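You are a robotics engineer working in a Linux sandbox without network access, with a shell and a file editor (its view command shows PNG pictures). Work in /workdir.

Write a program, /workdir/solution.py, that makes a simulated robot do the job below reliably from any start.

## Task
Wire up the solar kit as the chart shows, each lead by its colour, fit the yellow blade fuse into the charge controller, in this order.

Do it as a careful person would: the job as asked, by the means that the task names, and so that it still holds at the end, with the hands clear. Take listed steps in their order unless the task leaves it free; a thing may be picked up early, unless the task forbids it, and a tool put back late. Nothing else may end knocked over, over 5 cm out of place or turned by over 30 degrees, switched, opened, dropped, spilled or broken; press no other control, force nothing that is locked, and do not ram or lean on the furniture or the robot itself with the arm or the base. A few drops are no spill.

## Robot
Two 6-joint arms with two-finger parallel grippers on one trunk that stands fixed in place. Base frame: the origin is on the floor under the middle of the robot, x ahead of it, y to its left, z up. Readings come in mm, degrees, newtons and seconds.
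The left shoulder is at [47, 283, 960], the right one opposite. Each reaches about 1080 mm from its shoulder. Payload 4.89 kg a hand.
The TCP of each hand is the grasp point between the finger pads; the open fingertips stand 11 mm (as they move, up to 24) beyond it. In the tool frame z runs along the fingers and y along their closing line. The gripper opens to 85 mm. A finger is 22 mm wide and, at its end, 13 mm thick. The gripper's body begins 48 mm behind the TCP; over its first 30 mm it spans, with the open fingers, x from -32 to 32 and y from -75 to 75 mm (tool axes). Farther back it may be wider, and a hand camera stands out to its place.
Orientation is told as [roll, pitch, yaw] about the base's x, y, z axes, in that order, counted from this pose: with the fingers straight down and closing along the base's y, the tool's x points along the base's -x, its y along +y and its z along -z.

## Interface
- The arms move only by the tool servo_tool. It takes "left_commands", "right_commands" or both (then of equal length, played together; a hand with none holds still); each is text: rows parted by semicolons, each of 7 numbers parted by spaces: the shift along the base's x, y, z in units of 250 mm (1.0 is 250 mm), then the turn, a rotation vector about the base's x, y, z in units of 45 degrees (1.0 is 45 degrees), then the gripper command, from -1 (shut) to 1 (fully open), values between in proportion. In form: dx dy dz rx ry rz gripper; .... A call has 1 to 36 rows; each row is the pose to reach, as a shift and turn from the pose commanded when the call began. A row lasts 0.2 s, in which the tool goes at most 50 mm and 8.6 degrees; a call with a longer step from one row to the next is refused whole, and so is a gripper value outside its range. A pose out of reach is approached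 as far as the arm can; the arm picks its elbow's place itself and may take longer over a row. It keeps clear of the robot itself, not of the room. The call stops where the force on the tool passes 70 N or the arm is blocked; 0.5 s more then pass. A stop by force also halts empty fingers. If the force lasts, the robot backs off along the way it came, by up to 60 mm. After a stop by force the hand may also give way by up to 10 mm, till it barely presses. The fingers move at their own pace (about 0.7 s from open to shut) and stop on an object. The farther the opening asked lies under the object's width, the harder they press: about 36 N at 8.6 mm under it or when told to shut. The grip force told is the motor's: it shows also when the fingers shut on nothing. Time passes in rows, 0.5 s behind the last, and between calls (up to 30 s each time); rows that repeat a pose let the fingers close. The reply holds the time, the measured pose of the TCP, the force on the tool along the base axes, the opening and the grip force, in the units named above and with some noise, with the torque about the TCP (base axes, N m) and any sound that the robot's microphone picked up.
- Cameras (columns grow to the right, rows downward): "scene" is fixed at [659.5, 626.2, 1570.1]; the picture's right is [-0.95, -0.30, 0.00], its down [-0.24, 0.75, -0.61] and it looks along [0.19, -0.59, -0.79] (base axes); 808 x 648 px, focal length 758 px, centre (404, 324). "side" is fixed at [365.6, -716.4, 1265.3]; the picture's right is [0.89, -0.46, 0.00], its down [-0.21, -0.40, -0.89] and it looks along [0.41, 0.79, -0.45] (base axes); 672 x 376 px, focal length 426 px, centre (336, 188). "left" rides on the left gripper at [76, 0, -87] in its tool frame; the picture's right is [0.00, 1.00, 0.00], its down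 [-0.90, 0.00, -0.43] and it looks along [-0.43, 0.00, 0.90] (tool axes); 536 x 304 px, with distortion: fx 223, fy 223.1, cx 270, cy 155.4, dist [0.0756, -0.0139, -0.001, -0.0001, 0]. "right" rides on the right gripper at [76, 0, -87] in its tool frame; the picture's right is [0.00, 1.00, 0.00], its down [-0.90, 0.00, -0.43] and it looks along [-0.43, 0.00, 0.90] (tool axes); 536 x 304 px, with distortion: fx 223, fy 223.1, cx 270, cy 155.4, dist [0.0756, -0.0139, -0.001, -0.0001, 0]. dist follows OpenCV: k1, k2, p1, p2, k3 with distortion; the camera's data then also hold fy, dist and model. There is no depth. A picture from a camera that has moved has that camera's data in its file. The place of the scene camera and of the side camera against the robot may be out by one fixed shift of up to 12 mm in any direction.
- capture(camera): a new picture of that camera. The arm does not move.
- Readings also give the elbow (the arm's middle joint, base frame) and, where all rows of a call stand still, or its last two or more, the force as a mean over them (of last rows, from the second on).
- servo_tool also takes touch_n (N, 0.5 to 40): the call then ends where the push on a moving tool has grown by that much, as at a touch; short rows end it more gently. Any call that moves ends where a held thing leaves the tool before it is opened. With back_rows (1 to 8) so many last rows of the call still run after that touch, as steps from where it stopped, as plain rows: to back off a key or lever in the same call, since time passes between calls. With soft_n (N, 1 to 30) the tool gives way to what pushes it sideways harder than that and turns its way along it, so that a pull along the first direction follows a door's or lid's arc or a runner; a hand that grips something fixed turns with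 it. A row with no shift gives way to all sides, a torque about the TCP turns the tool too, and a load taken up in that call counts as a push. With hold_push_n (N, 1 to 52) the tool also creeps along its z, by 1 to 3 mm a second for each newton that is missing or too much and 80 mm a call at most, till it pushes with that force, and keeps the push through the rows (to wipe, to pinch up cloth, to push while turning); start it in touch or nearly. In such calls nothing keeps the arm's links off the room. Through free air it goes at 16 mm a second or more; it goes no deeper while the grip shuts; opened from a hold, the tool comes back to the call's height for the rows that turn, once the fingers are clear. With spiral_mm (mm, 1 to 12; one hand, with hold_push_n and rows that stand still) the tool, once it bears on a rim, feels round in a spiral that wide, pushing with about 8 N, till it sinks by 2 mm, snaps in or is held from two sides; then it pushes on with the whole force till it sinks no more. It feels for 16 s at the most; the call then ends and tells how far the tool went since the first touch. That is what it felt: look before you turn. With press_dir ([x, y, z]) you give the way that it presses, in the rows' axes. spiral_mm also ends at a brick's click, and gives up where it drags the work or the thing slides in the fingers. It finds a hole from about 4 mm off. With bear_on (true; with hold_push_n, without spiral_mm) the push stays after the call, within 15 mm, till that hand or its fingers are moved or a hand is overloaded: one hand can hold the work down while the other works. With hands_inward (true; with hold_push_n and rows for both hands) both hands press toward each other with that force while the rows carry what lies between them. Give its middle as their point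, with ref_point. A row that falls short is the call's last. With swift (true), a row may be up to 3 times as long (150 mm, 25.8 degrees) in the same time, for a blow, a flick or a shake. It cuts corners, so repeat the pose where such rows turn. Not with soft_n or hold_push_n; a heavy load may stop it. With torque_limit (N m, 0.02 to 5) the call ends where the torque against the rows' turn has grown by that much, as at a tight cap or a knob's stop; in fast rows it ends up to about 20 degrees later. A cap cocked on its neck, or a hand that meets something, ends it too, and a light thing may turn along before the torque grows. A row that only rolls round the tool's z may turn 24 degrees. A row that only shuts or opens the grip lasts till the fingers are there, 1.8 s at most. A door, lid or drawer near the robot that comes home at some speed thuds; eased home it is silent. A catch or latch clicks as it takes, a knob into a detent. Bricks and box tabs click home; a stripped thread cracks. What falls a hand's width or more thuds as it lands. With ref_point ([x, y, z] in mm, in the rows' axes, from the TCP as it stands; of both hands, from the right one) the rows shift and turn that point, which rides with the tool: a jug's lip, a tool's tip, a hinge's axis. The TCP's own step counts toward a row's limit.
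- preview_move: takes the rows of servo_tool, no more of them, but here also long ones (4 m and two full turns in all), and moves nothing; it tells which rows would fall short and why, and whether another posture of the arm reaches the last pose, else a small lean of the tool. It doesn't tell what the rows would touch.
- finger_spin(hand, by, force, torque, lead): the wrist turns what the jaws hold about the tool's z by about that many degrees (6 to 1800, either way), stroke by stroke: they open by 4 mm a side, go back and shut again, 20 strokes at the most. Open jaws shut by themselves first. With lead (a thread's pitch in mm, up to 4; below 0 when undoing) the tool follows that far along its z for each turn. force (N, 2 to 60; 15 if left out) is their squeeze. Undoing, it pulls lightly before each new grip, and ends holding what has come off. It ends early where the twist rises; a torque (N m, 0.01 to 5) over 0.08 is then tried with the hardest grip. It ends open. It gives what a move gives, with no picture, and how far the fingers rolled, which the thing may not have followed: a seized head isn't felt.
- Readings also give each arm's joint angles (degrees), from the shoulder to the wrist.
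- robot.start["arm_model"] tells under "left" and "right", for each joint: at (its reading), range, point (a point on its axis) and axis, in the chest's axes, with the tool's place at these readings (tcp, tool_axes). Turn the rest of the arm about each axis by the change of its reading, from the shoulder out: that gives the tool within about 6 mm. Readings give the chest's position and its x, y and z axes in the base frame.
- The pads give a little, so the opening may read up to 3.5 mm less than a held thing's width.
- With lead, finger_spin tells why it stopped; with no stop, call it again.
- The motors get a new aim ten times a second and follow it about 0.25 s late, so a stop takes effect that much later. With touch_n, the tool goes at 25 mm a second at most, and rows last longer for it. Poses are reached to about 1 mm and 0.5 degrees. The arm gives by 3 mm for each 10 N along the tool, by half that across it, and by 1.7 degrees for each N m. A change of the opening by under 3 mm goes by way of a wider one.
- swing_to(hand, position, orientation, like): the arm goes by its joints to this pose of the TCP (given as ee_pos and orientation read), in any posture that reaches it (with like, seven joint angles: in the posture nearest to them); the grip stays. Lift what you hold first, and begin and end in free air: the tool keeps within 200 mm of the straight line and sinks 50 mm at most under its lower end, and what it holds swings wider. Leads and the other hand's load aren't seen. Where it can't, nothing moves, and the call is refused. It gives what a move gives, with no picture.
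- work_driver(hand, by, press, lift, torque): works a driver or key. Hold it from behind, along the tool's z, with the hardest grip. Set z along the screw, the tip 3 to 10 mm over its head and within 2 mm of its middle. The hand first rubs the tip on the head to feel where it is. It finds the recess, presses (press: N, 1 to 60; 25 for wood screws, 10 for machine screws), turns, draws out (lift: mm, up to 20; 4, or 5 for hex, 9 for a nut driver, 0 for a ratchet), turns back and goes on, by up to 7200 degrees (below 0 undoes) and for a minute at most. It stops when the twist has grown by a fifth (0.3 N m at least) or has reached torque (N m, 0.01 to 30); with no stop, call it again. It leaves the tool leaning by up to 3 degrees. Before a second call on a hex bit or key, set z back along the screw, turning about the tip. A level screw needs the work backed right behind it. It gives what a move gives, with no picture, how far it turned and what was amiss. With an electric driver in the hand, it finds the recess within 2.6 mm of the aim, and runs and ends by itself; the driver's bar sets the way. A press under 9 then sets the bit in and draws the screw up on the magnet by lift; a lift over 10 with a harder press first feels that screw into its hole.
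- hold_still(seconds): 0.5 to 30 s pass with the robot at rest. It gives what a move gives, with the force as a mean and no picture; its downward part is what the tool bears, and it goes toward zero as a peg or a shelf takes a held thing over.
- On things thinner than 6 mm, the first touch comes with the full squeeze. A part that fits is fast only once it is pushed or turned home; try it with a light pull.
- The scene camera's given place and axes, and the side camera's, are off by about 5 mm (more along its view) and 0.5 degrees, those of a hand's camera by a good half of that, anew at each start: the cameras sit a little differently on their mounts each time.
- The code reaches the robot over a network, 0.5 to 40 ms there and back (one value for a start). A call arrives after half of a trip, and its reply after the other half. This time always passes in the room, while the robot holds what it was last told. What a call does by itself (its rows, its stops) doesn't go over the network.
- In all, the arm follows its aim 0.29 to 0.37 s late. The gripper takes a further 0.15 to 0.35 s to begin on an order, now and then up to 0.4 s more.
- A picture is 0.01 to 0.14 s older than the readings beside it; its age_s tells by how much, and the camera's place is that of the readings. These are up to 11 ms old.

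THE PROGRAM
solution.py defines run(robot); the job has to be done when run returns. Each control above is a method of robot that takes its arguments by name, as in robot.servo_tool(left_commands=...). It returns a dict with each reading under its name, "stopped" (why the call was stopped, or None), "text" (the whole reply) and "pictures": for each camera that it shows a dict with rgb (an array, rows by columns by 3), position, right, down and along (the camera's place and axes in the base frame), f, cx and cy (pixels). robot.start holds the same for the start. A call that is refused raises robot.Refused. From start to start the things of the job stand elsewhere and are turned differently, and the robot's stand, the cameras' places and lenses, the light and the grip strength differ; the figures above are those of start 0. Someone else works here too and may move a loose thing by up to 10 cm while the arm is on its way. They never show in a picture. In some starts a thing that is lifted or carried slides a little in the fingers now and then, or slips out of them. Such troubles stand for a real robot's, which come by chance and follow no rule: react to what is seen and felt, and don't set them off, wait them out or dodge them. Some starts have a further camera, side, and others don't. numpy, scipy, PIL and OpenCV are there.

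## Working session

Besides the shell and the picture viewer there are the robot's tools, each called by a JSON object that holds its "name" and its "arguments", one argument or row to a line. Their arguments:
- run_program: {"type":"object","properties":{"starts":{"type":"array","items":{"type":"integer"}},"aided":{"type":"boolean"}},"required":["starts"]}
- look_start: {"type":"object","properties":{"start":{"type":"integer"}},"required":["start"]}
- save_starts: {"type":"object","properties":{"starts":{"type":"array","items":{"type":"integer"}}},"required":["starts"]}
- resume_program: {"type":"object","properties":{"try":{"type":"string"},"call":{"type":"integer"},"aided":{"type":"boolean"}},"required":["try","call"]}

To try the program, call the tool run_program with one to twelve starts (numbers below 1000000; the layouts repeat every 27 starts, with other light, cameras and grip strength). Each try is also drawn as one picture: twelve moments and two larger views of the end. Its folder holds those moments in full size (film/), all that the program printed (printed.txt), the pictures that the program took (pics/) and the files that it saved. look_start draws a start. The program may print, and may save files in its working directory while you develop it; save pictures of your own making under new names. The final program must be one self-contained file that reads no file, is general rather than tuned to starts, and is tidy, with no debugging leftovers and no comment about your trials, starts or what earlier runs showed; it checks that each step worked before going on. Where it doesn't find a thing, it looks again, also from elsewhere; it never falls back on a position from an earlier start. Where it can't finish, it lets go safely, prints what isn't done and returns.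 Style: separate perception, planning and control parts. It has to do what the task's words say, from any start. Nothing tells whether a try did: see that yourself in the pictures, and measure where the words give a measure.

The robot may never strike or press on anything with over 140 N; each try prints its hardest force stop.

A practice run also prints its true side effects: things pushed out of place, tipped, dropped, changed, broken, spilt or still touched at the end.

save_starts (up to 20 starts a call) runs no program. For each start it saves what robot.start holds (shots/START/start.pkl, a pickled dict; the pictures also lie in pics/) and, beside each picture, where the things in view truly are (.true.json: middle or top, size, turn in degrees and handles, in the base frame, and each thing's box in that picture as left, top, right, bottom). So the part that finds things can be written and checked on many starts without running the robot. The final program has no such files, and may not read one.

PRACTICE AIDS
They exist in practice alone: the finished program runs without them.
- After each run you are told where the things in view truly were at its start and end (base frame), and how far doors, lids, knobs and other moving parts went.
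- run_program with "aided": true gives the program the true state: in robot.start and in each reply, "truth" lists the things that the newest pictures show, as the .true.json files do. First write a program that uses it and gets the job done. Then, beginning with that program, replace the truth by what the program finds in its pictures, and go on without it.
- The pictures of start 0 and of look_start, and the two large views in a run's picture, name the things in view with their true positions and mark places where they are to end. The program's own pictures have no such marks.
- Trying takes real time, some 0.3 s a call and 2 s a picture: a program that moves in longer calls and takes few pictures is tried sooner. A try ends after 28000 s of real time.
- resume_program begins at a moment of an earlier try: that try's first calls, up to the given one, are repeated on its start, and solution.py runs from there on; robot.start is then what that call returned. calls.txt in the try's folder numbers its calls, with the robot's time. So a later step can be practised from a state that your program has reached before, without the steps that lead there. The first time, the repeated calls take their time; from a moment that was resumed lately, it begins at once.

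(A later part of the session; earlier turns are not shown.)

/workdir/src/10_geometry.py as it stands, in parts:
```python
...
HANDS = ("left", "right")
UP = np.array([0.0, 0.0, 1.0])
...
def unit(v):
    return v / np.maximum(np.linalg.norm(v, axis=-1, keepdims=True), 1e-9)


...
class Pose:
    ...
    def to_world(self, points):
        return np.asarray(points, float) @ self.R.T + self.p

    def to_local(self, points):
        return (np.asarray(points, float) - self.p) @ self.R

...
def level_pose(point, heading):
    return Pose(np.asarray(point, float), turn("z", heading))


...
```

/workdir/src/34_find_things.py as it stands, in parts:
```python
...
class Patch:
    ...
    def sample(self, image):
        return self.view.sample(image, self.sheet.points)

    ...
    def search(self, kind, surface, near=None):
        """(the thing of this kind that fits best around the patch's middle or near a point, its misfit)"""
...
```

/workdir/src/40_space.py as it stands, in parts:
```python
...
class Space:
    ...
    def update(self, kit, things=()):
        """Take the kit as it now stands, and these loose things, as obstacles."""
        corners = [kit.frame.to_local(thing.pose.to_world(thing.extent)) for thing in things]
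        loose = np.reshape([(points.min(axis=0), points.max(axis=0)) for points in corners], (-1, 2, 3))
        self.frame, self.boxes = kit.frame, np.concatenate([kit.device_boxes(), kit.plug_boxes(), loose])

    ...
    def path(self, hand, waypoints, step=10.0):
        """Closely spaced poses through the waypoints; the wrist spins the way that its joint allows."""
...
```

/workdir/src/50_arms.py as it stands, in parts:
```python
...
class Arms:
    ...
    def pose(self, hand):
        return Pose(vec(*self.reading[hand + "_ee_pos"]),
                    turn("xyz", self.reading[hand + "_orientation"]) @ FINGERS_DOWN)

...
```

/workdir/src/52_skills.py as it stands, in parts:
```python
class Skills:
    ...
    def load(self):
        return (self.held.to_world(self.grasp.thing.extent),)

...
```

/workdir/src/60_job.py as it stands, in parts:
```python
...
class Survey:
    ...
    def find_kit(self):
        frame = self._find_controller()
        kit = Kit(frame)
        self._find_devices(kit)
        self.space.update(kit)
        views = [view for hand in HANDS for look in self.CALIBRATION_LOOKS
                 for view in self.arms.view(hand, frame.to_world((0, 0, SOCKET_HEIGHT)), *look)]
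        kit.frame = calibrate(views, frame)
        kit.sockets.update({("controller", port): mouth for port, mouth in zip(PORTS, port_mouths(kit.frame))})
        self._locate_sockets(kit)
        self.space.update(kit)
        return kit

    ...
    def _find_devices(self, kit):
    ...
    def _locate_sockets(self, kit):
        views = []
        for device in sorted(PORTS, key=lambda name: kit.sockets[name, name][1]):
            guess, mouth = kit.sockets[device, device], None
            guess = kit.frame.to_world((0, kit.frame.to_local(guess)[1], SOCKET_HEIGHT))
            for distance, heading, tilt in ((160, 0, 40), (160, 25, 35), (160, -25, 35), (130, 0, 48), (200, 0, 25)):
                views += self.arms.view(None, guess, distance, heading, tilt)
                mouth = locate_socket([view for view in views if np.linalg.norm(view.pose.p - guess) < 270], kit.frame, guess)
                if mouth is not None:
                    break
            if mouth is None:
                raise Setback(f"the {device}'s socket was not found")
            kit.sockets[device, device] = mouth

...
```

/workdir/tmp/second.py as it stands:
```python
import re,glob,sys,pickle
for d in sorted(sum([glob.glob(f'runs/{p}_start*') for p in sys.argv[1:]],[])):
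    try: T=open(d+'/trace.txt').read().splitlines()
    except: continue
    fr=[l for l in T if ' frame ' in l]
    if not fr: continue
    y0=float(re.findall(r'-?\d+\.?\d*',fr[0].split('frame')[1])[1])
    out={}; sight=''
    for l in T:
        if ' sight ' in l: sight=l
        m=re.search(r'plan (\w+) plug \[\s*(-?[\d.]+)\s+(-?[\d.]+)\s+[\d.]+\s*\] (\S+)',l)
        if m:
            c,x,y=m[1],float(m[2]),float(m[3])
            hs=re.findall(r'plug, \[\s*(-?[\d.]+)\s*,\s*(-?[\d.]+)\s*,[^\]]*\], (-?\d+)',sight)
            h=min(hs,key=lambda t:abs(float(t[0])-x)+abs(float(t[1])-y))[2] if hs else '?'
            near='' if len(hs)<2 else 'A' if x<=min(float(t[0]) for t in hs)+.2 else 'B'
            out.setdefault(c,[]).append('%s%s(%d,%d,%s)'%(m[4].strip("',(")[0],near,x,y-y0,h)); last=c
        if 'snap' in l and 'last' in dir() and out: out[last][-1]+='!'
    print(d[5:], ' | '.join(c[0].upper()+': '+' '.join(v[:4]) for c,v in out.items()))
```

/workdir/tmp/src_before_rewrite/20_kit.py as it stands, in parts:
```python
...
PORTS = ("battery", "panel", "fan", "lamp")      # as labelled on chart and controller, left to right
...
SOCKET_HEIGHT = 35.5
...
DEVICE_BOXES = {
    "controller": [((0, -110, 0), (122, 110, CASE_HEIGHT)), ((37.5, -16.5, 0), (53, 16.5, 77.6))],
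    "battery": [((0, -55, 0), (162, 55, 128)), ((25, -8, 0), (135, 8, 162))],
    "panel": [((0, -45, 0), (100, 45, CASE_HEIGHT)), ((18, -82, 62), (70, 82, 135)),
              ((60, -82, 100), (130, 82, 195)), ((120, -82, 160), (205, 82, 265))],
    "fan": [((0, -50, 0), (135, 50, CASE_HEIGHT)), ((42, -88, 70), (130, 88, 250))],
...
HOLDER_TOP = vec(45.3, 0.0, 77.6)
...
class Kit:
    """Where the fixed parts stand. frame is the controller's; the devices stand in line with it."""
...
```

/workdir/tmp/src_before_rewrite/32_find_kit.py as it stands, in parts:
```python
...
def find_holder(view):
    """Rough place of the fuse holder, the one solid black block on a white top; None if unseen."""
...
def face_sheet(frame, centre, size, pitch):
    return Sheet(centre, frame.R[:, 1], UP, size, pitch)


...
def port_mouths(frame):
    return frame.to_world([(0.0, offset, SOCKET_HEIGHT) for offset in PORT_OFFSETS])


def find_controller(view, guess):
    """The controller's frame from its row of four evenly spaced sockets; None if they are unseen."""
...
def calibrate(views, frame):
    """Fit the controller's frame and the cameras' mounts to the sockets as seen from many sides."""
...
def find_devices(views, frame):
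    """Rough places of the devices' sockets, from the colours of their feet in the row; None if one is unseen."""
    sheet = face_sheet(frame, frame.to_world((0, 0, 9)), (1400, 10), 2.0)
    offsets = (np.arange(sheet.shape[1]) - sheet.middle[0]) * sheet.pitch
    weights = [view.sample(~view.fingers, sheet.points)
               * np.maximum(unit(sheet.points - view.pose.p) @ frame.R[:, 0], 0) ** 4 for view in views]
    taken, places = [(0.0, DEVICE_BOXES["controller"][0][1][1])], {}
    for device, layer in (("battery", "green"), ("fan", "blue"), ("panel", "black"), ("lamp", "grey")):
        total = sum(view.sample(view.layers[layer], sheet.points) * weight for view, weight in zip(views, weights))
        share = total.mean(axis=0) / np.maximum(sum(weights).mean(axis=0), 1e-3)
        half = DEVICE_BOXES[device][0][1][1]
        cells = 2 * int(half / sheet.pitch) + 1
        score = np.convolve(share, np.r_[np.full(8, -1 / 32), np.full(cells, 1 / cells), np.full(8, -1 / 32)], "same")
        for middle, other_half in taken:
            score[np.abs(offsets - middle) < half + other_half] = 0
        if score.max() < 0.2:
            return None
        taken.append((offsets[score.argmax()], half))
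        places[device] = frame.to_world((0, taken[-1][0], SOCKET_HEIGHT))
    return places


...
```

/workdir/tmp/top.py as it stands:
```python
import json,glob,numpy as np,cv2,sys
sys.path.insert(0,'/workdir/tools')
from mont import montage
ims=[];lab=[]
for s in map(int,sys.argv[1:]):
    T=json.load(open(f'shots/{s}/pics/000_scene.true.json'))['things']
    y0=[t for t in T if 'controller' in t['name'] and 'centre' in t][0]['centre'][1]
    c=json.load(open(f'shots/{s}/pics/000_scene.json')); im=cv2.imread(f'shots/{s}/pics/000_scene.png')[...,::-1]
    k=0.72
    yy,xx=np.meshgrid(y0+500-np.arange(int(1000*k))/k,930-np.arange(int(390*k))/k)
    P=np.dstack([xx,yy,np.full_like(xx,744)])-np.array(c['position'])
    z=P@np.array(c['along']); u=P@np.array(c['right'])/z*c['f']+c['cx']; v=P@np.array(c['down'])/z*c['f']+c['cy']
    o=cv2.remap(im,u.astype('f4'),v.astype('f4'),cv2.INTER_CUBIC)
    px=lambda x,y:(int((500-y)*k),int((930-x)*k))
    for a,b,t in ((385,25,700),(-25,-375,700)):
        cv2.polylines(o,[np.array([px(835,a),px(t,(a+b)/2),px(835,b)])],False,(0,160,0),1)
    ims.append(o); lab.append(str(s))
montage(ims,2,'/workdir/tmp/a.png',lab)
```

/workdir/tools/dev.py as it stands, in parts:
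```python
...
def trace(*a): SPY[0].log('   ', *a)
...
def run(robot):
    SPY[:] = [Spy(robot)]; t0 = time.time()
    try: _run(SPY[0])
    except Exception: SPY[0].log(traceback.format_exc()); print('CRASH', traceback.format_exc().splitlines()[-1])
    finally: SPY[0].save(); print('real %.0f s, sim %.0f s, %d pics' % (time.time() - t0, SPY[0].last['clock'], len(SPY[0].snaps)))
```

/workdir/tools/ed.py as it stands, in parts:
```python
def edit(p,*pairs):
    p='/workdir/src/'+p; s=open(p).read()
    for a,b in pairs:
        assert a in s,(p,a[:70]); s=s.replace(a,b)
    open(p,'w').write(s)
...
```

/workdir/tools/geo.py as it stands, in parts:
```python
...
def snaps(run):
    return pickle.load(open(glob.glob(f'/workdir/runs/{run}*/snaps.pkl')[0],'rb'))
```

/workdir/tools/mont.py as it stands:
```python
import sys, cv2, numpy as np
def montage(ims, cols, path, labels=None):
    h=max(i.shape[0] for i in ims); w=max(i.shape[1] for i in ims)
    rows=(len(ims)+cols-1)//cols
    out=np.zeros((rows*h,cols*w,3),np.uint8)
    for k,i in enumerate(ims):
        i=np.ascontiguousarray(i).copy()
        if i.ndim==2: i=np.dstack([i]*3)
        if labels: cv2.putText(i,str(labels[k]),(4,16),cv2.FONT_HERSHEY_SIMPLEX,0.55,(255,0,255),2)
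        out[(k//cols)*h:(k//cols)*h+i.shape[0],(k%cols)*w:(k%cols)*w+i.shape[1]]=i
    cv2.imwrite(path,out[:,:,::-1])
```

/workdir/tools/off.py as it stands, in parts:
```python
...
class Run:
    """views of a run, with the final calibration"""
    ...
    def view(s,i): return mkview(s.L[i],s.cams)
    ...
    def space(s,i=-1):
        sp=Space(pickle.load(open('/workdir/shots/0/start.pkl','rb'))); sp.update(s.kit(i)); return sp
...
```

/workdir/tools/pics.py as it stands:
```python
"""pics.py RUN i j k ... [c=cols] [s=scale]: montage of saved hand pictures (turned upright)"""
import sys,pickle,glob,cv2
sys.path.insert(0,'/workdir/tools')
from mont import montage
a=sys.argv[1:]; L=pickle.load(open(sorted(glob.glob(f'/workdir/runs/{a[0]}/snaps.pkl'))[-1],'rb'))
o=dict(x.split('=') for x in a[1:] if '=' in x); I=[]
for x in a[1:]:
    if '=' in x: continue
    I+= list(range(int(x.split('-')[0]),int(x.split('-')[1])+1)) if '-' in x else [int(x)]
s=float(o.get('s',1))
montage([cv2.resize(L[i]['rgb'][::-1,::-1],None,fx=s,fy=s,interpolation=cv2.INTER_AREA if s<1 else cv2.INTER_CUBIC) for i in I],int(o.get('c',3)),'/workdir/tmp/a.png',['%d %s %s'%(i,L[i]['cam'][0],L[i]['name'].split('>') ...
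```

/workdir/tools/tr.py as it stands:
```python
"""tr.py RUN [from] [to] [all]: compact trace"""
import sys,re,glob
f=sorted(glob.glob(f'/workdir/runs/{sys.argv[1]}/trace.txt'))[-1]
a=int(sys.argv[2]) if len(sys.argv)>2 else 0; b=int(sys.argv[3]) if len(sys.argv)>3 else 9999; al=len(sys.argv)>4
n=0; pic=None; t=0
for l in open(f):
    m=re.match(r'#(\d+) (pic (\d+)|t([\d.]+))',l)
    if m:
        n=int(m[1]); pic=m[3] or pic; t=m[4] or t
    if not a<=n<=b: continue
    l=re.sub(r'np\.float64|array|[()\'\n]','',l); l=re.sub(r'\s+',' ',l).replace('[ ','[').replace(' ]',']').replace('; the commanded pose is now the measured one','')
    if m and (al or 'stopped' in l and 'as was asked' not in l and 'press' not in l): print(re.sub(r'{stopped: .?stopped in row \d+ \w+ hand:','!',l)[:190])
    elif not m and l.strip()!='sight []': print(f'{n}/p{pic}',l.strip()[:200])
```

View /workdir/tmp/a.png

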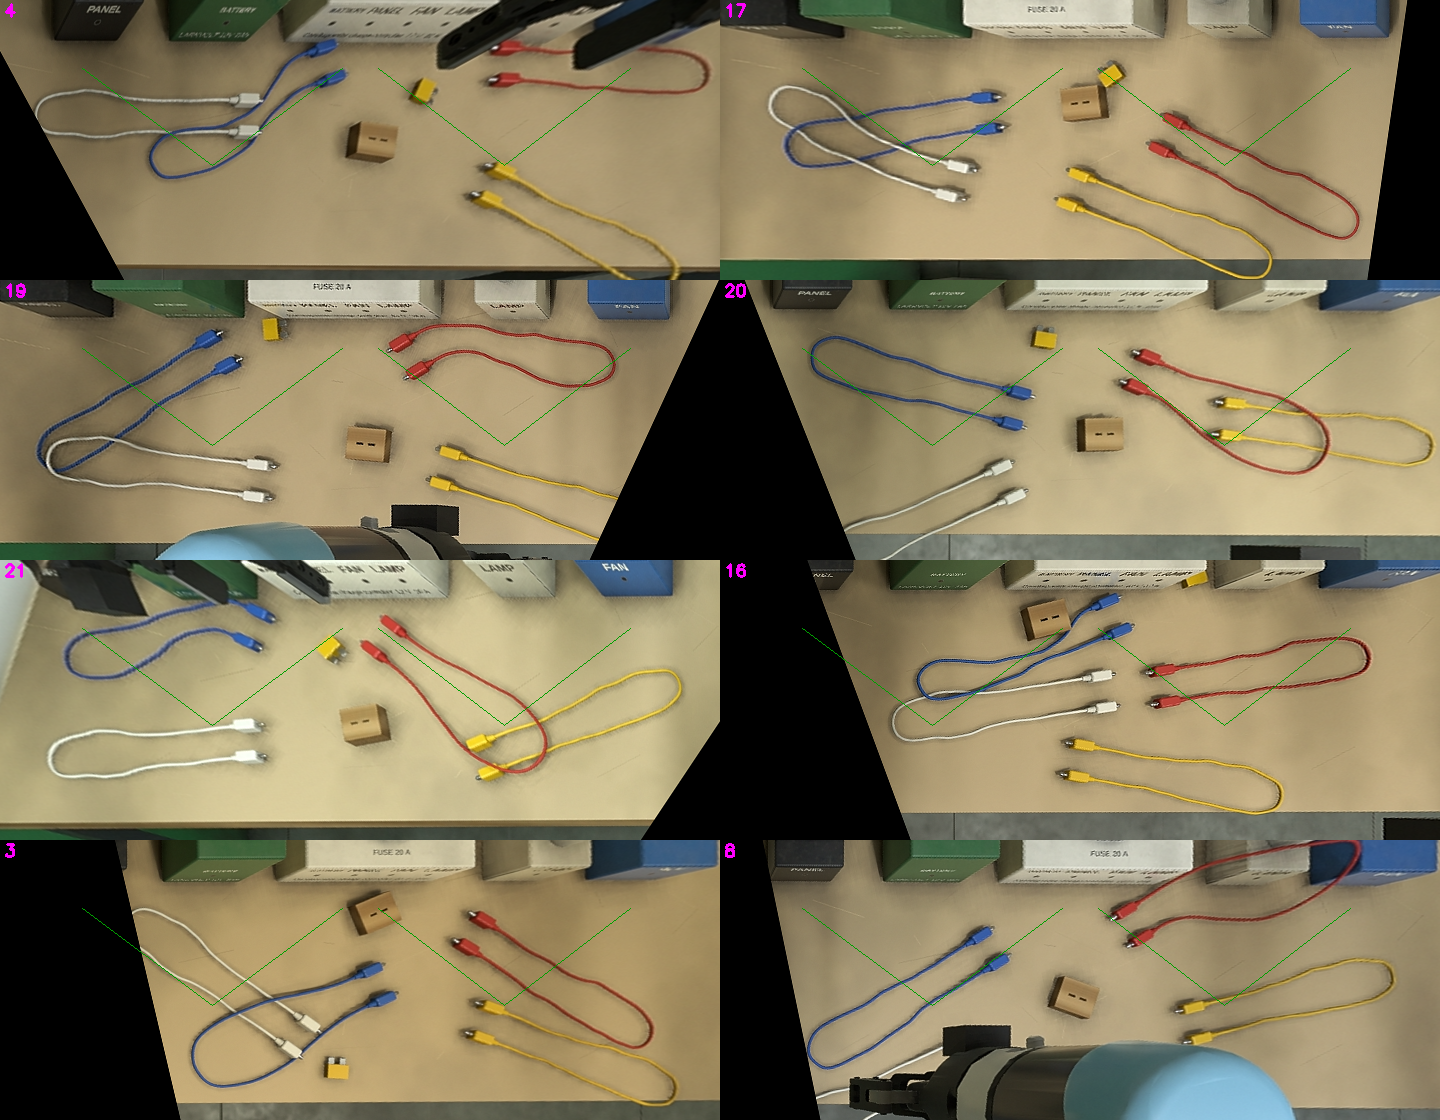

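```bash
cd /workdir && for r in 012_start0 012_start12 009_start9; do grep -E "plan (white|blue) plug" runs/$r/trace.txt | cut -c1-100; done; python3 - <<'E'
import sys,pickle,glob,cv2,re
sys.path.insert(0,'/workdir/tools')
from mont import montage
ims=[];lab=[]
for r in ('012_start0','012_start12','009_start13'):
    L=pickle.load(open(f'/workdir/runs/{r}/snaps.pkl','rb'))
    T=open(f'/workdir/runs/{r}/trace.txt').read().splitlines()
    for c in ('white','blue'):
        l=[x for x in T if f'plan {c} plug' in x][-1]
        i=int(re.search(r'p(\d+)',l)[1]); ims.append(L[i]['rgb'][::-1,::-1].copy()); lab.append(r+' '+c)
montage(ims,2,'/workdir/tmp/a.png',lab)
E
```

```text
    plan white plug [647.  152.9 747.2] ('fit', 'plug', '0', 'left', (0, 0, 25, 0, -2, 14, 1.5), Non
    plan white plug [702.8 159.  747.2] ('fit', 'plug', '0', 'left', (0, 0, 25, 0, -2, 14, 1.5), Non
    plan blue plug [812.7 151.3 747.2] ('carry', 'plug', '13', 'left', (0, 0, 15, 0, 0, 14, 1.5), (a
    plan blue plug [807.2 149.9 747.2] ('fit', 'plug', '3', 'right', (0, 0, 35, 0, -2, 14, 1.5), Non
    plan blue plug [840.6 153.3 747.2] ('fit', 'plug', '0', 'left', (0, 0, 25, 0, -2, 14, 1.5), None
    plan white plug [694.4 188.9 747. ] ('fit', 'plug', '4', 'left', (0, 0, 25, 0, -2, 7, 1.5), None
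    plan white plug [663.8 195.3 747. ] ('fit', 'plug', '5', 'left', (0, 0, 25, 0, -2, 14, 4.6), Non
    plan blue plug [804.9  90.  747. ] ('fit', 'plug', '13', 'right', (0, 0, 5, 10, -2, 14, 1.5), No
    plan blue plug [848.9  87.1 747. ] ('fit', 'plug', '4', 'left', (0, -12, 25, 0, -2, 14, 1.5), No
    plan white plug [639.3 231.5 746.9] ('fit', 'plug', '0', 'left', (0, 0, 25, 0, -2, 14, 1.5), Non
    plan white plug [718.1 230.2 746.9] ('fit', 'plug', '1', 'left', (0, 0, 25, 0, -2, 14, 1.5), Non
    plan white plug [720.9 219.1 746.9] ('fit', 'plug', '14', 'left', (0, 0, 25, 0, -2, 14, 1.5), No
    plan blue plug [779.  267.1 746.9] ('carry', 'plug', '15', 'left', (0, 0, 15, 0, 0, 14, 1.5), (a
    plan blue plug [811.4 189.  746.9] ('fit', 'plug', '3', 'right', (0, 12, 25, 0, -2, 14, 1.5), No
    plan blue plug [774.3 269.7 746.9] ('fit', 'plug', '14', 'left', (0, 0, 15, 0, -2, 14, 4.6), Non
    plan blue plug [773.4 269.4 746.9] ('carry', 'plug', '19', 'left', (270, 0, 25, 0, -1, 12, 7.6),
    plan blue plug [808.1 232.7 746.9] ('slide', 'lead', '24', 'left', (0, 0, 0, 0, 0, 14, 0.0), (ar
    plan blue plug [803.2 236.4 746.9] ('carry', 'plug', '21', 'left', (270, 0, 25, 0, -4, 12, 6.2),
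    plan blue plug [814.7 242.5 746.9] ('carry', 'plug', '19', 'left', (270, 0, 25, 0, -1, 12, 7.6),
    plan blue plug [814.8 242.6 746.9] ('slide', 'lead', '24', 'left', (180, 0, 0, 0, 0, 14, 0.0), (
    plan blue plug [806.  202.3 746.9] ('fit', 'plug', '0', 'left', (0, 0, 25, 0, -2, 14, 1.5), None
    plan blue plug [778.7 179.9 746.9] ('fit', 'plug', '2', 'left', (0, 0, 25, 0, -2, 14, 1.5), None
    plan blue plug [666.5 114.8 746.9] ('fit', 'plug', '0', 'left', (0, 0, 25, 0, -2, 14, 1.5), NoneTraceback (most recent call last):
  File "<stdin>", line 10, in <module>
TypeError: 'NoneType' object is not subscriptable
```

```bash
cd /workdir && cat > tmp/pp.py <<'E'
"""pp.py RUN/pattern/n ...: picture before the n-th trace line with the pattern"""
import sys,pickle,glob,cv2,re,subprocess
sys.path.insert(0,'/workdir/tools')
from mont import montage
ims=[];lab=[]
for a in sys.argv[1:]:
    r,pat,n=a.split('/')
    L=pickle.load(open(f'/workdir/runs/{r}/snaps.pkl','rb'))
    T=subprocess.run(['python3','/workdir/tools/tr.py',r,'0','9999'],capture_output=True,text=True).stdout.splitlines()
    l=[x for x in T if pat in x][int(n)]
    i=int(re.search(r'/p(\d+)',l)[1]); ims.append(L[i]['rgb'][::-1,::-1].copy()); lab.append(f'{r} {i}')
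montage(ims,2,'/workdir/tmp/a.png',lab)
E
python3 tmp/pp.py "012_start0/plan white/-1" "012_start0/plan blue/-1" "012_start12/plan white/-1" "012_start12/plan blue/-1" "009_start13/plan white/-1" "009_start15/plan red/-1"; cat tools/dev.py | head -60
```

```text
# ---- development hooks (never part of the final file) ----
import pickle, time, traceback
np.set_printoptions(precision=1, suppress=True, linewidth=200)
class Spy:
    def __init__(s, robot):
        s.r = robot; s.start = robot.start; s.Refused = robot.Refused; s.last = robot.start; s.snaps = []; s.n = 0
        s.f = open('trace.txt', 'w'); s.truth = {}; s.see(robot.start)
    def see(s, r):
        got = {}
        for t in r.get('truth') or []: got.setdefault(t['name'], []).append(t)
        s.truth.update(got)
    def where(s):
        return '>'.join(f.name for f in traceback.extract_stack()[:-2] if f.filename == __file__ and not f.name.startswith('<') and f.name not in ('run', '_run', '_call', 'follow', 'look', 'wire', 'handle', 'connect', 'prepare', 'work_at', 'hold'))[-50:]
    def log(s, *a): print(*a, file=s.f, flush=True)
    def servo_tool(s, **kw):
        s.n += 1; r = s.last = s.r.servo_tool(**kw); s.see(r)
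        ex = {k: v for k, v in r.items() if not k.startswith(('left_', 'right_', 'chest')) and k not in ('pictures', 'text', 'arm_model', 'truth', 'clock') and 'joints allow' not in k and v}
        for h in HANDS:
            if h + '_commands' in kw:
                s.log('#%d t%.1f' % (s.n, r['clock']), s.where(), h[0].upper(), r[h + '_ee_pos'], [round(v) for v in r[h + '_orientation']], 'F', r[h + '_ft_force'], 'o', r[h + '_opening'], 'g%.0f' % r[h + '_grasp_force'], ex or '')
        return r
    def capture(s, camera):
        s.n += 1; r = s.r.capture(camera=camera); s.see(r)
        pic = dict(r['pictures'][camera]); pic.update(name=s.where(), cam=camera, truth=r.get('truth'), n=s.n)
        pic['state'] = {k: v for k, v in s.last.items() if k not in ('pictures', 'text', 'arm_model', 'truth')}
        if JOB and getattr(JOB[0], 'kit', None) is not None: pic['kit'] = (JOB[0].kit.frame.p, JOB[0].kit.frame.R, dict(JOB[0].kit.sockets), dict(JOB[0].kit.seated), JOB[0].kit.table_front)
        if JOB and camera in JOB[0].arms.cameras: c = JOB[0].arms.cameras[camera]; pic['mount'] = (c.mount.p, c.mount.R); pic['tint'] = c.table_tint
        s.snaps.append(pic); s.log('#%d pic %d' % (s.n, len(s.snaps) - 1), camera, pic['name'])
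        return r
    def save(s): pickle.dump(s.snaps, open('snaps.pkl', 'wb'))
JOB = []; SPY = []
def trace(*a): SPY[0].log('   ', *a)
def trace_hold(skills, home):
    hand = skills.grasp.hand; skills.arms.look(hand); T = SPY[0].snaps[-1]['truth']
    want = (skills.arms.pose(hand) @ skills.held).p
    near = [np.array(t['centre']) - want for t in T or [] if skills.grasp.thing.colour in t['name'] and ('plug' in t['name'] or 'blade' in t['name'])]
    if near: trace('hold truth-nominal', min(near, key=np.linalg.norm))
_run = run
def run(robot):
    SPY[:] = [Spy(robot)]; t0 = time.time()
    try: _run(SPY[0])
    except Exception: SPY[0].log(traceback.format_exc()); print('CRASH', traceback.format_exc().splitlines()[-1])
    finally: SPY[0].save(); print('real %.0f s, sim %.0f s, %d pics' % (time.time() - t0, SPY[0].last['clock'], len(SPY[0].snaps)))
```

View /workdir/tmp/a.png

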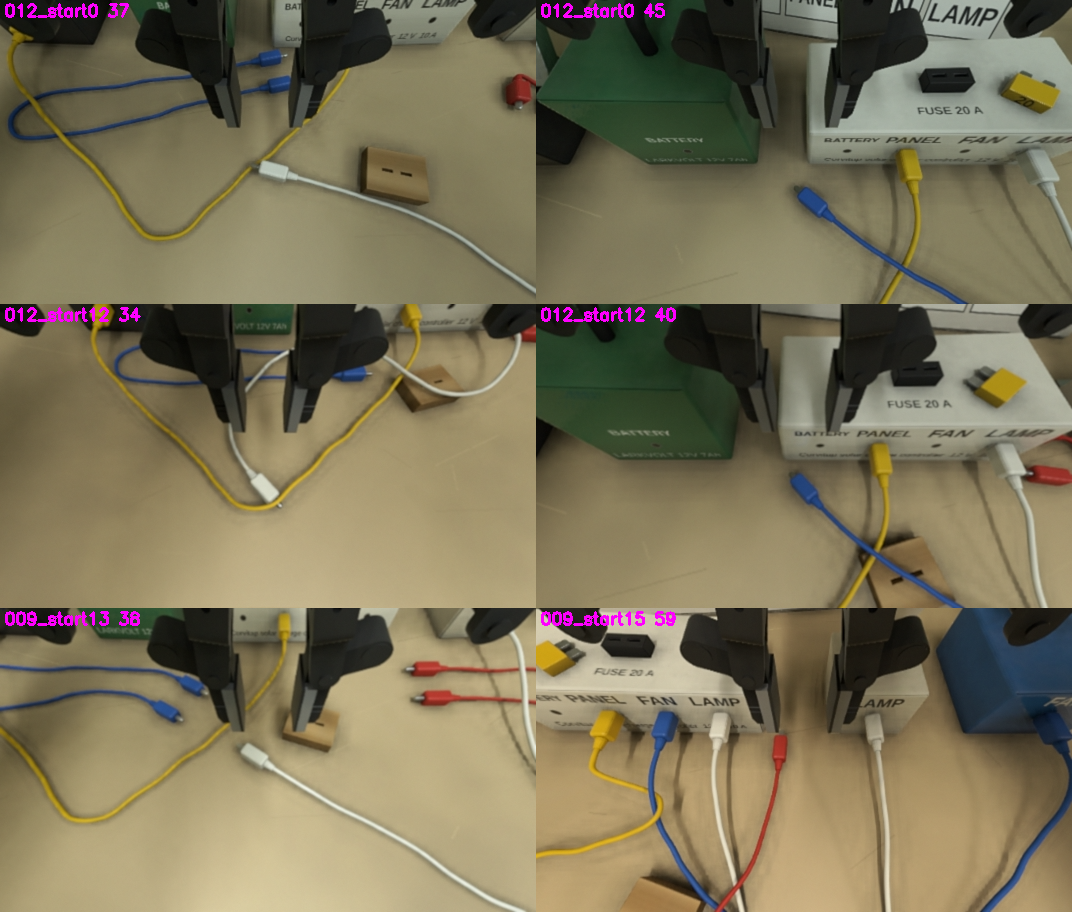

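```bash
cd /workdir && cat > tmp/fd.py <<'E'
exec(open('/workdir/tools/off.py').read())
R=Run('012_start8'); print([(i,p['name']) for i,p in enumerate(R.L)])
V=[R.view(i) for i in range(len(R.L))]
fr=None
for v in V[:2]:
    h=find_holder(v)
    if h is not None: guess=level_pose(h-HOLDER_TOP+8*UP,0.0)
frame=find_controller(V[2],guess); print(frame.p)
views=V[:2]+V[3:]
sheet = face_sheet(frame, frame.to_world((0, 0, 40)), (1100, 90), 1.0)
ims=[]
for v in views:
    ims.append(np.dstack([v.sample(v.rgb[...,c],sheet.points) for c in range(3)])[::-1,::-1].astype('u1'))
    ims.append(np.dstack([v.sample(v.layers[c],sheet.points)*255 for c in ('grey','green','blue')])[::-1,::-1].astype('u1'))
cv2.imwrite('tmp/a.png',np.vstack(ims)[...,::-1])
E
python3 tmp/fd.py
```

```text
[(0, 'find_kit>_find_controller>_overview'), (1, 'find_kit>_find_controller>_overview'), (2, 'find_kit>_find_controller>view'), (3, 'find_kit>_find_devices>view'), (4, 'find_kit>_find_devices>view'), (5, 'find_kit>_find_devices>view'), (6, 'find_kit>_find_devices>view')]
[877.1  -1.6 739.5]
```

View /workdir/tmp/a.png

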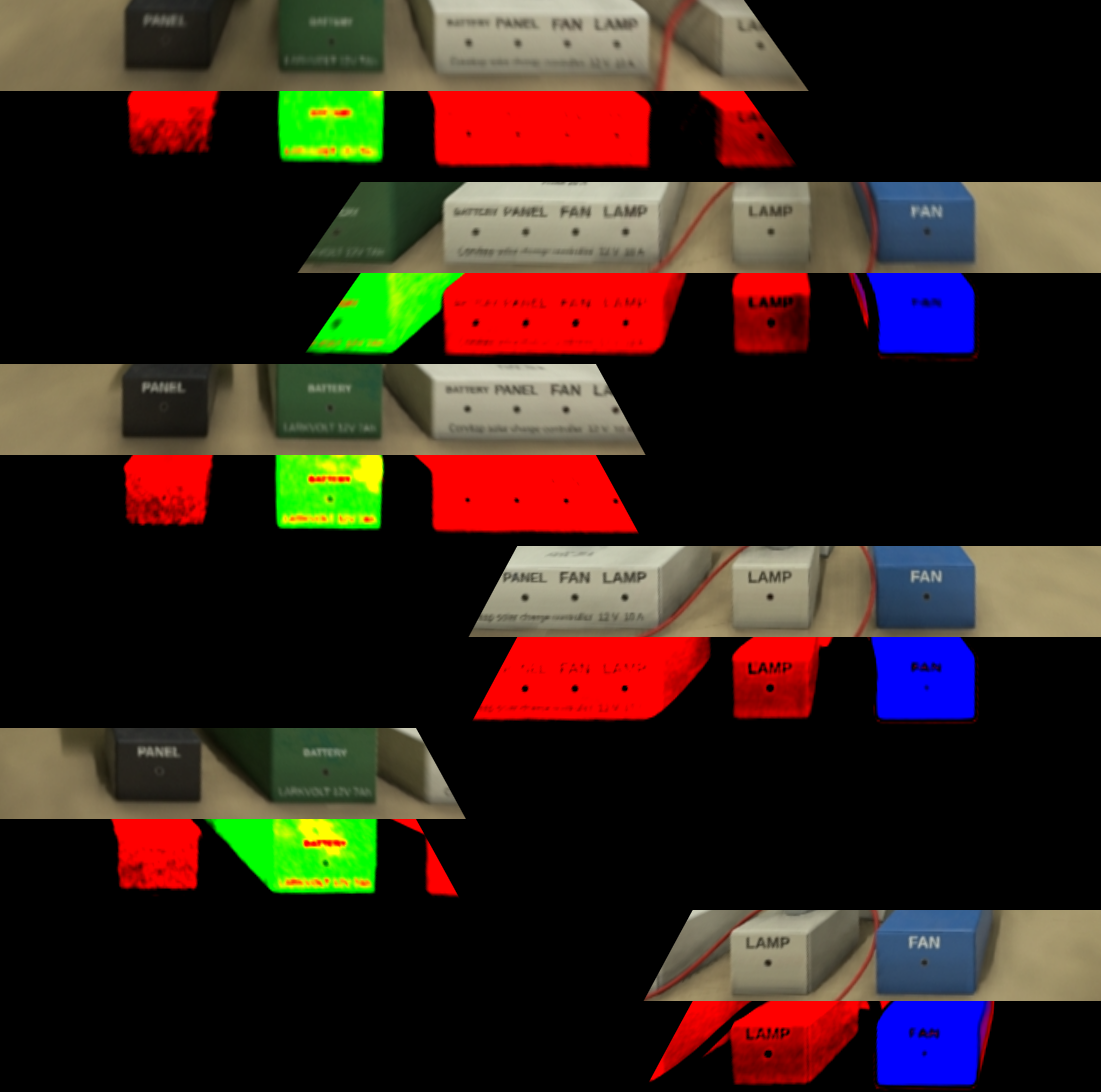

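```bash
cd /workdir && python3 tools/pics.py 012_start8 1 4 c=1 s=1.7
```

```text
(no output)
```

View /workdir/tmp/a.png

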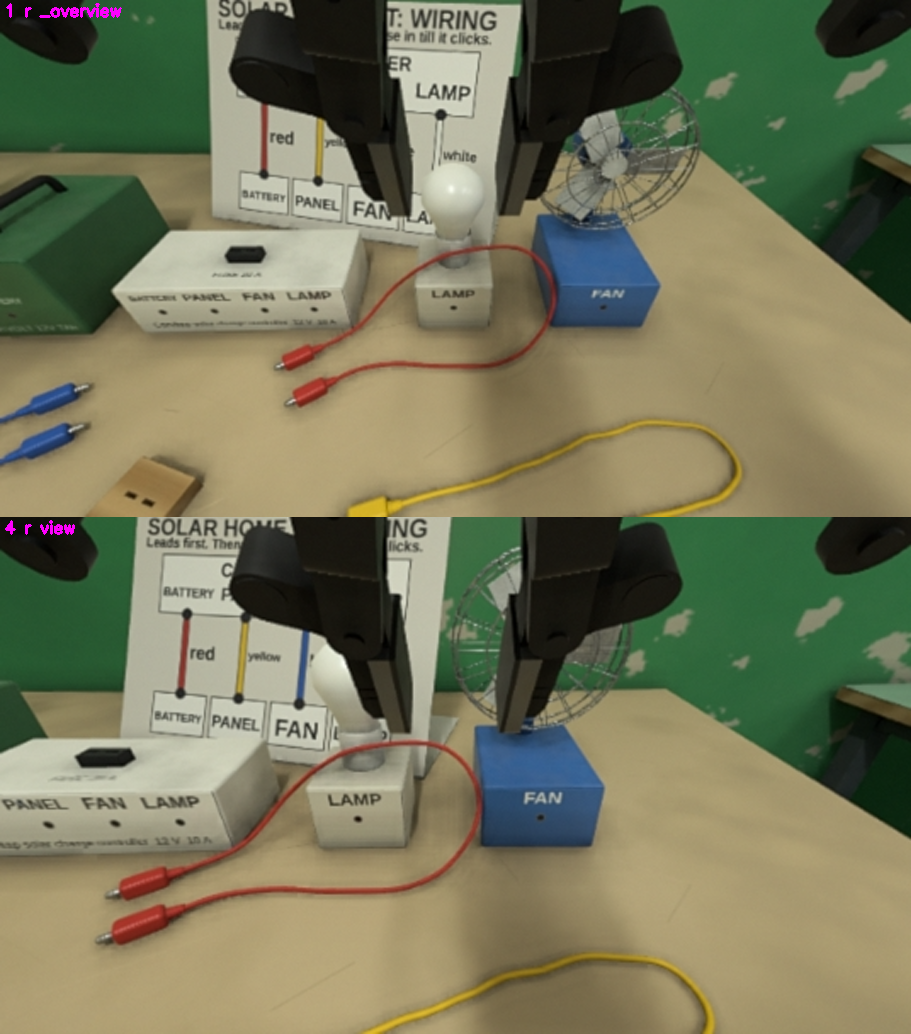

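```bash
cd /workdir && cat > tmp/fd.py <<'E'
exec(open('/workdir/tools/off.py').read())
def scores(views,frame,h=9,size=10):
    sheet = face_sheet(frame, frame.to_world((0, 0, h)), (1400, size), 2.0)
    offsets = (np.arange(sheet.shape[1]) - sheet.middle[0]) * sheet.pitch
    weights = [view.sample(~view.fingers, sheet.points) * np.maximum(unit(sheet.points - view.pose.p) @ frame.R[:, 0], 0) ** 4 for view in views]
    taken=[(0.0,110)]; out=[]
    for device, layer in (("battery", "green"), ("fan", "blue"), ("panel", "black"), ("lamp", "grey")):
        total = sum(view.sample(view.layers[layer], sheet.points) * weight for view, weight in zip(views, weights))
        share = total.mean(axis=0) / np.maximum(sum(weights).mean(axis=0), 1e-3)
        half = DEVICE_BOXES[device][0][1][1]
        cells = 2 * int(half / sheet.pitch) + 1
        score = np.convolve(share, np.r_[np.full(8, -1 / 32), np.full(cells, 1 / cells), np.full(8, -1 / 32)], "same")
        for middle, other_half in taken: score[np.abs(offsets - middle) < half + other_half] = 0
        o=offsets[score.argmax()]; s2=score[np.abs(offsets-o)>2*half].max()
        taken.append((o, half)); out.append('%4d %.2f/%.2f'%(o,score.max(),s2))
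    return '  '.join(out)
for d in sorted(glob.glob('runs/009_start*')+glob.glob('runs/012_start*')):
    R=Run(d[5:]); V=[R.view(i) for i in range(3)]
    for v in V[:2]:
        h=find_holder(v)
        if h is not None: guess=level_pose(h-HOLDER_TOP+8*UP,0.0)
    frame=find_controller(V[2],guess)
    print(d[5:].ljust(12),scores(V[:2],frame),' | ',scores(V[:2],frame,16,24))
E
python3 tmp/fd.py
```

```text
009_start11   212 0.56/0.09  -376 0.86/0.00   382 0.82/0.01  -220 0.55/0.00  |   212 0.74/0.17  -374 0.90/0.00   380 0.86/0.01  -220 0.54/0.06
009_start13   212 0.48/0.12  -370 0.87/0.00   380 0.63/0.00  -218 0.38/0.01  |   214 0.73/0.19  -372 0.87/0.00   378 0.76/0.00  -220 0.48/0.04
009_start15   212 0.58/0.08  -374 0.71/0.00   382 0.93/0.02  -218 0.31/0.00  |   214 0.73/0.17  -372 0.83/0.00   382 0.92/0.02  -218 0.37/0.07
009_start9    214 0.78/0.09  -372 0.84/0.00   382 0.91/0.02  -218 0.46/0.01  |   214 0.86/0.17  -372 0.86/0.00   380 0.87/0.01  -220 0.51/0.05
012_start0    212 0.71/0.12  -374 0.89/0.00   382 0.86/0.01  -220 0.56/0.01  |   214 0.80/0.21  -374 0.91/0.00   380 0.87/0.01  -218 0.53/0.09
012_start12   212 0.49/0.12  -374 0.95/0.00   380 0.45/0.01  -218 0.48/0.00  |   214 0.70/0.20  -374 0.95/0.00   380 0.74/0.01  -218 0.45/0.03
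012_start16   212 0.70/0.09  -374 0.89/0.00   382 0.77/0.02  -218 0.48/0.01  |   214 0.78/0.17  -372 0.92/0.00   382 0.85/0.02  -220 0.46/0.03
012_start17   212 0.72/0.09  -376 0.68/0.00   382 0.97/0.01  -218 0.36/0.00  |   214 0.80/0.17  -372 0.82/0.00   382 0.94/0.02  -218 0.40/0.03
012_start2    214 0.57/0.12  -372 0.81/0.00   382 0.75/0.01  -222 0.12/0.09  |   214 0.72/0.20  -370 0.88/0.00   382 0.86/0.00   660 0.20/0.14
012_start20   212 0.75/0.02  -374 0.83/0.00   382 0.90/0.03  -218 0.35/0.01  |   214 0.81/0.09  -374 0.89/0.00   382 0.91/0.03  -218 0.38/0.05
012_start25   212 0.65/0.04  -374 0.77/0.00   382 0.81/0.03  -218 0.33/0.00  |   214 0.76/0.12  -372 0.86/0.00   382 0.86/0.04  -218 0.36/0.02
012_start8    202 0.14/0.00  -378 0.78/0.00   354 0.00/0.00  -216 0.35/0.00  |   216 0.48/0.02  -376 0.84/0.00   382 0.48/0.01  -218 0.40/0.00
```

```bash
cd /workdir && cat tools/ed.py
cat > tmp/e.py <<'E'
exec(open('tools/ed.py').read())
edit('60_job.py',
('''        kit = Kit(frame)
        self._find_devices(kit)
        self.space.update(kit)
        views = [view for hand in HANDS for look in self.CALIBRATION_LOOKS
                 for view in self.arms.view(hand, frame.to_world((0, 0, SOCKET_HEIGHT)), *look)]
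        kit.frame = calibrate(views, frame)
        kit.sockets.update({("controller", port): mouth for port, mouth in zip(PORTS, port_mouths(kit.frame))})
        self._locate_sockets(kit)
''','''        self.space.update(Kit(frame))
        views = [view for hand in HANDS for look in self.CALIBRATION_LOOKS
                 for view in self.arms.view(hand, frame.to_world((0, 0, SOCKET_HEIGHT)), *look)]
        kit = Kit(calibrate(views, frame))
        kit.sockets.update({("controller", port): mouth for port, mouth in zip(PORTS, port_mouths(kit.frame))})
        self.overviews += views
        self._find_devices(kit)
        self.space.update(kit)
        self._locate_sockets(kit)
'''),
('''            guess, mouth = kit.sockets[device, device], None
            guess = kit.frame.to_world((0, kit.frame.to_local(guess)[1], SOCKET_HEIGHT))
''','''            guess, mouth = kit.sockets[device, device], None
'''))
edit('32_find_kit.py',('frame.to_world((0, 0, 9)), (1400, 10), 2.0)','frame.to_world((0, 0, 12)), (1400, 14), 2.0)'))
E
python3 tmp/e.py
cat > tmp/fd2.py <<'E'
src=open('/workdir/tmp/fd.py').read().split('for d in')[0]; exec(src)
for d in sorted(glob.glob('runs/009_start*')+glob.glob('runs/012_start*')):
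    R=Run(d[5:])
    if len(R.L)<20: continue
    I=[0,1]+[i for i,p in enumerate(R.L) if p['name']=='find_kit>view']
    V=[R.view(i) for i in I]; frame=R.kit().frame
    print(d[5:].ljust(12),len(V),scores(V,frame,12,14),' | ',scores(V[:2],frame,12,14))
E
python3 tmp/fd2.py
```

```text
def edit(p,*pairs):
    p='/workdir/src/'+p; s=open(p).read()
    for a,b in pairs:
        assert a in s,(p,a[:70]); s=s.replace(a,b)
    open(p,'w').write(s)
def cut(p,a,b,new=''):
    p='/workdir/src/'+p; s=open(p).read(); i=s.index(a); j=s.index(b,i) if b else len(s); open(p,'w').write(s[:i]+new+s[j:])
009_start11  12  210 0.67/0.41  -372 0.84/0.00   380 0.85/0.02  -218 0.54/0.41  |   212 0.71/0.13  -376 0.89/0.00   380 0.93/0.01  -220 0.58/0.01
009_start13  12  210 0.66/0.43  -370 0.84/0.00   380 0.73/0.02  -218 0.42/0.35  |   214 0.68/0.15  -370 0.90/0.00   380 0.82/0.00  -218 0.46/0.02
009_start15  12  210 0.64/0.14  -370 0.78/0.00   382 0.85/0.04  -214 0.44/0.09  |   212 0.68/0.12  -372 0.84/0.00   382 0.96/0.02  -218 0.38/0.02
009_start9   12  210 0.75/0.48  -372 0.84/0.00   380 0.83/0.04  -218 0.50/0.46  |   214 0.85/0.13  -372 0.90/0.00   380 0.94/0.01  -220 0.52/0.02
012_start0   12  212 0.74/0.44  -372 0.87/0.00   382 0.86/0.02  -218 0.51/0.47  |   214 0.84/0.16  -374 0.93/0.00   382 0.95/0.01  -218 0.59/0.04
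012_start12  12  210 0.68/0.21  -372 0.86/0.00   382 0.73/0.06  -216 0.48/0.25  |   212 0.73/0.12  -372 0.93/0.00   382 0.82/0.01  -218 0.49/0.01
012_start16  12  210 0.71/0.21  -372 0.84/0.00   382 0.86/0.06  -216 0.51/0.24  |   212 0.79/0.11  -372 0.91/0.00   382 0.92/0.02  -218 0.49/0.01
012_start17  12  212 0.70/0.13  -372 0.75/0.00   382 0.89/0.04  -216 0.44/0.13  |   214 0.78/0.12  -372 0.82/0.00   382 0.97/0.01  -218 0.43/0.00
012_start2   12  212 0.68/0.17  -370 0.76/0.00   384 0.89/0.47  -660 0.27/0.23  |   214 0.78/0.16  -370 0.82/0.00   384 0.97/0.01   662 0.15/0.14
012_start20  12  210 0.72/0.14  -374 0.83/0.00   382 0.88/0.08  -218 0.40/0.13  |   212 0.81/0.05  -374 0.90/0.00   382 0.96/0.03  -218 0.39/0.01
012_start25  12  210 0.70/0.13  -372 0.80/0.00   382 0.88/0.09  -216 0.42/0.13  |   212 0.78/0.08  -374 0.87/0.00   382 0.95/0.03  -218 0.39/0.00
```

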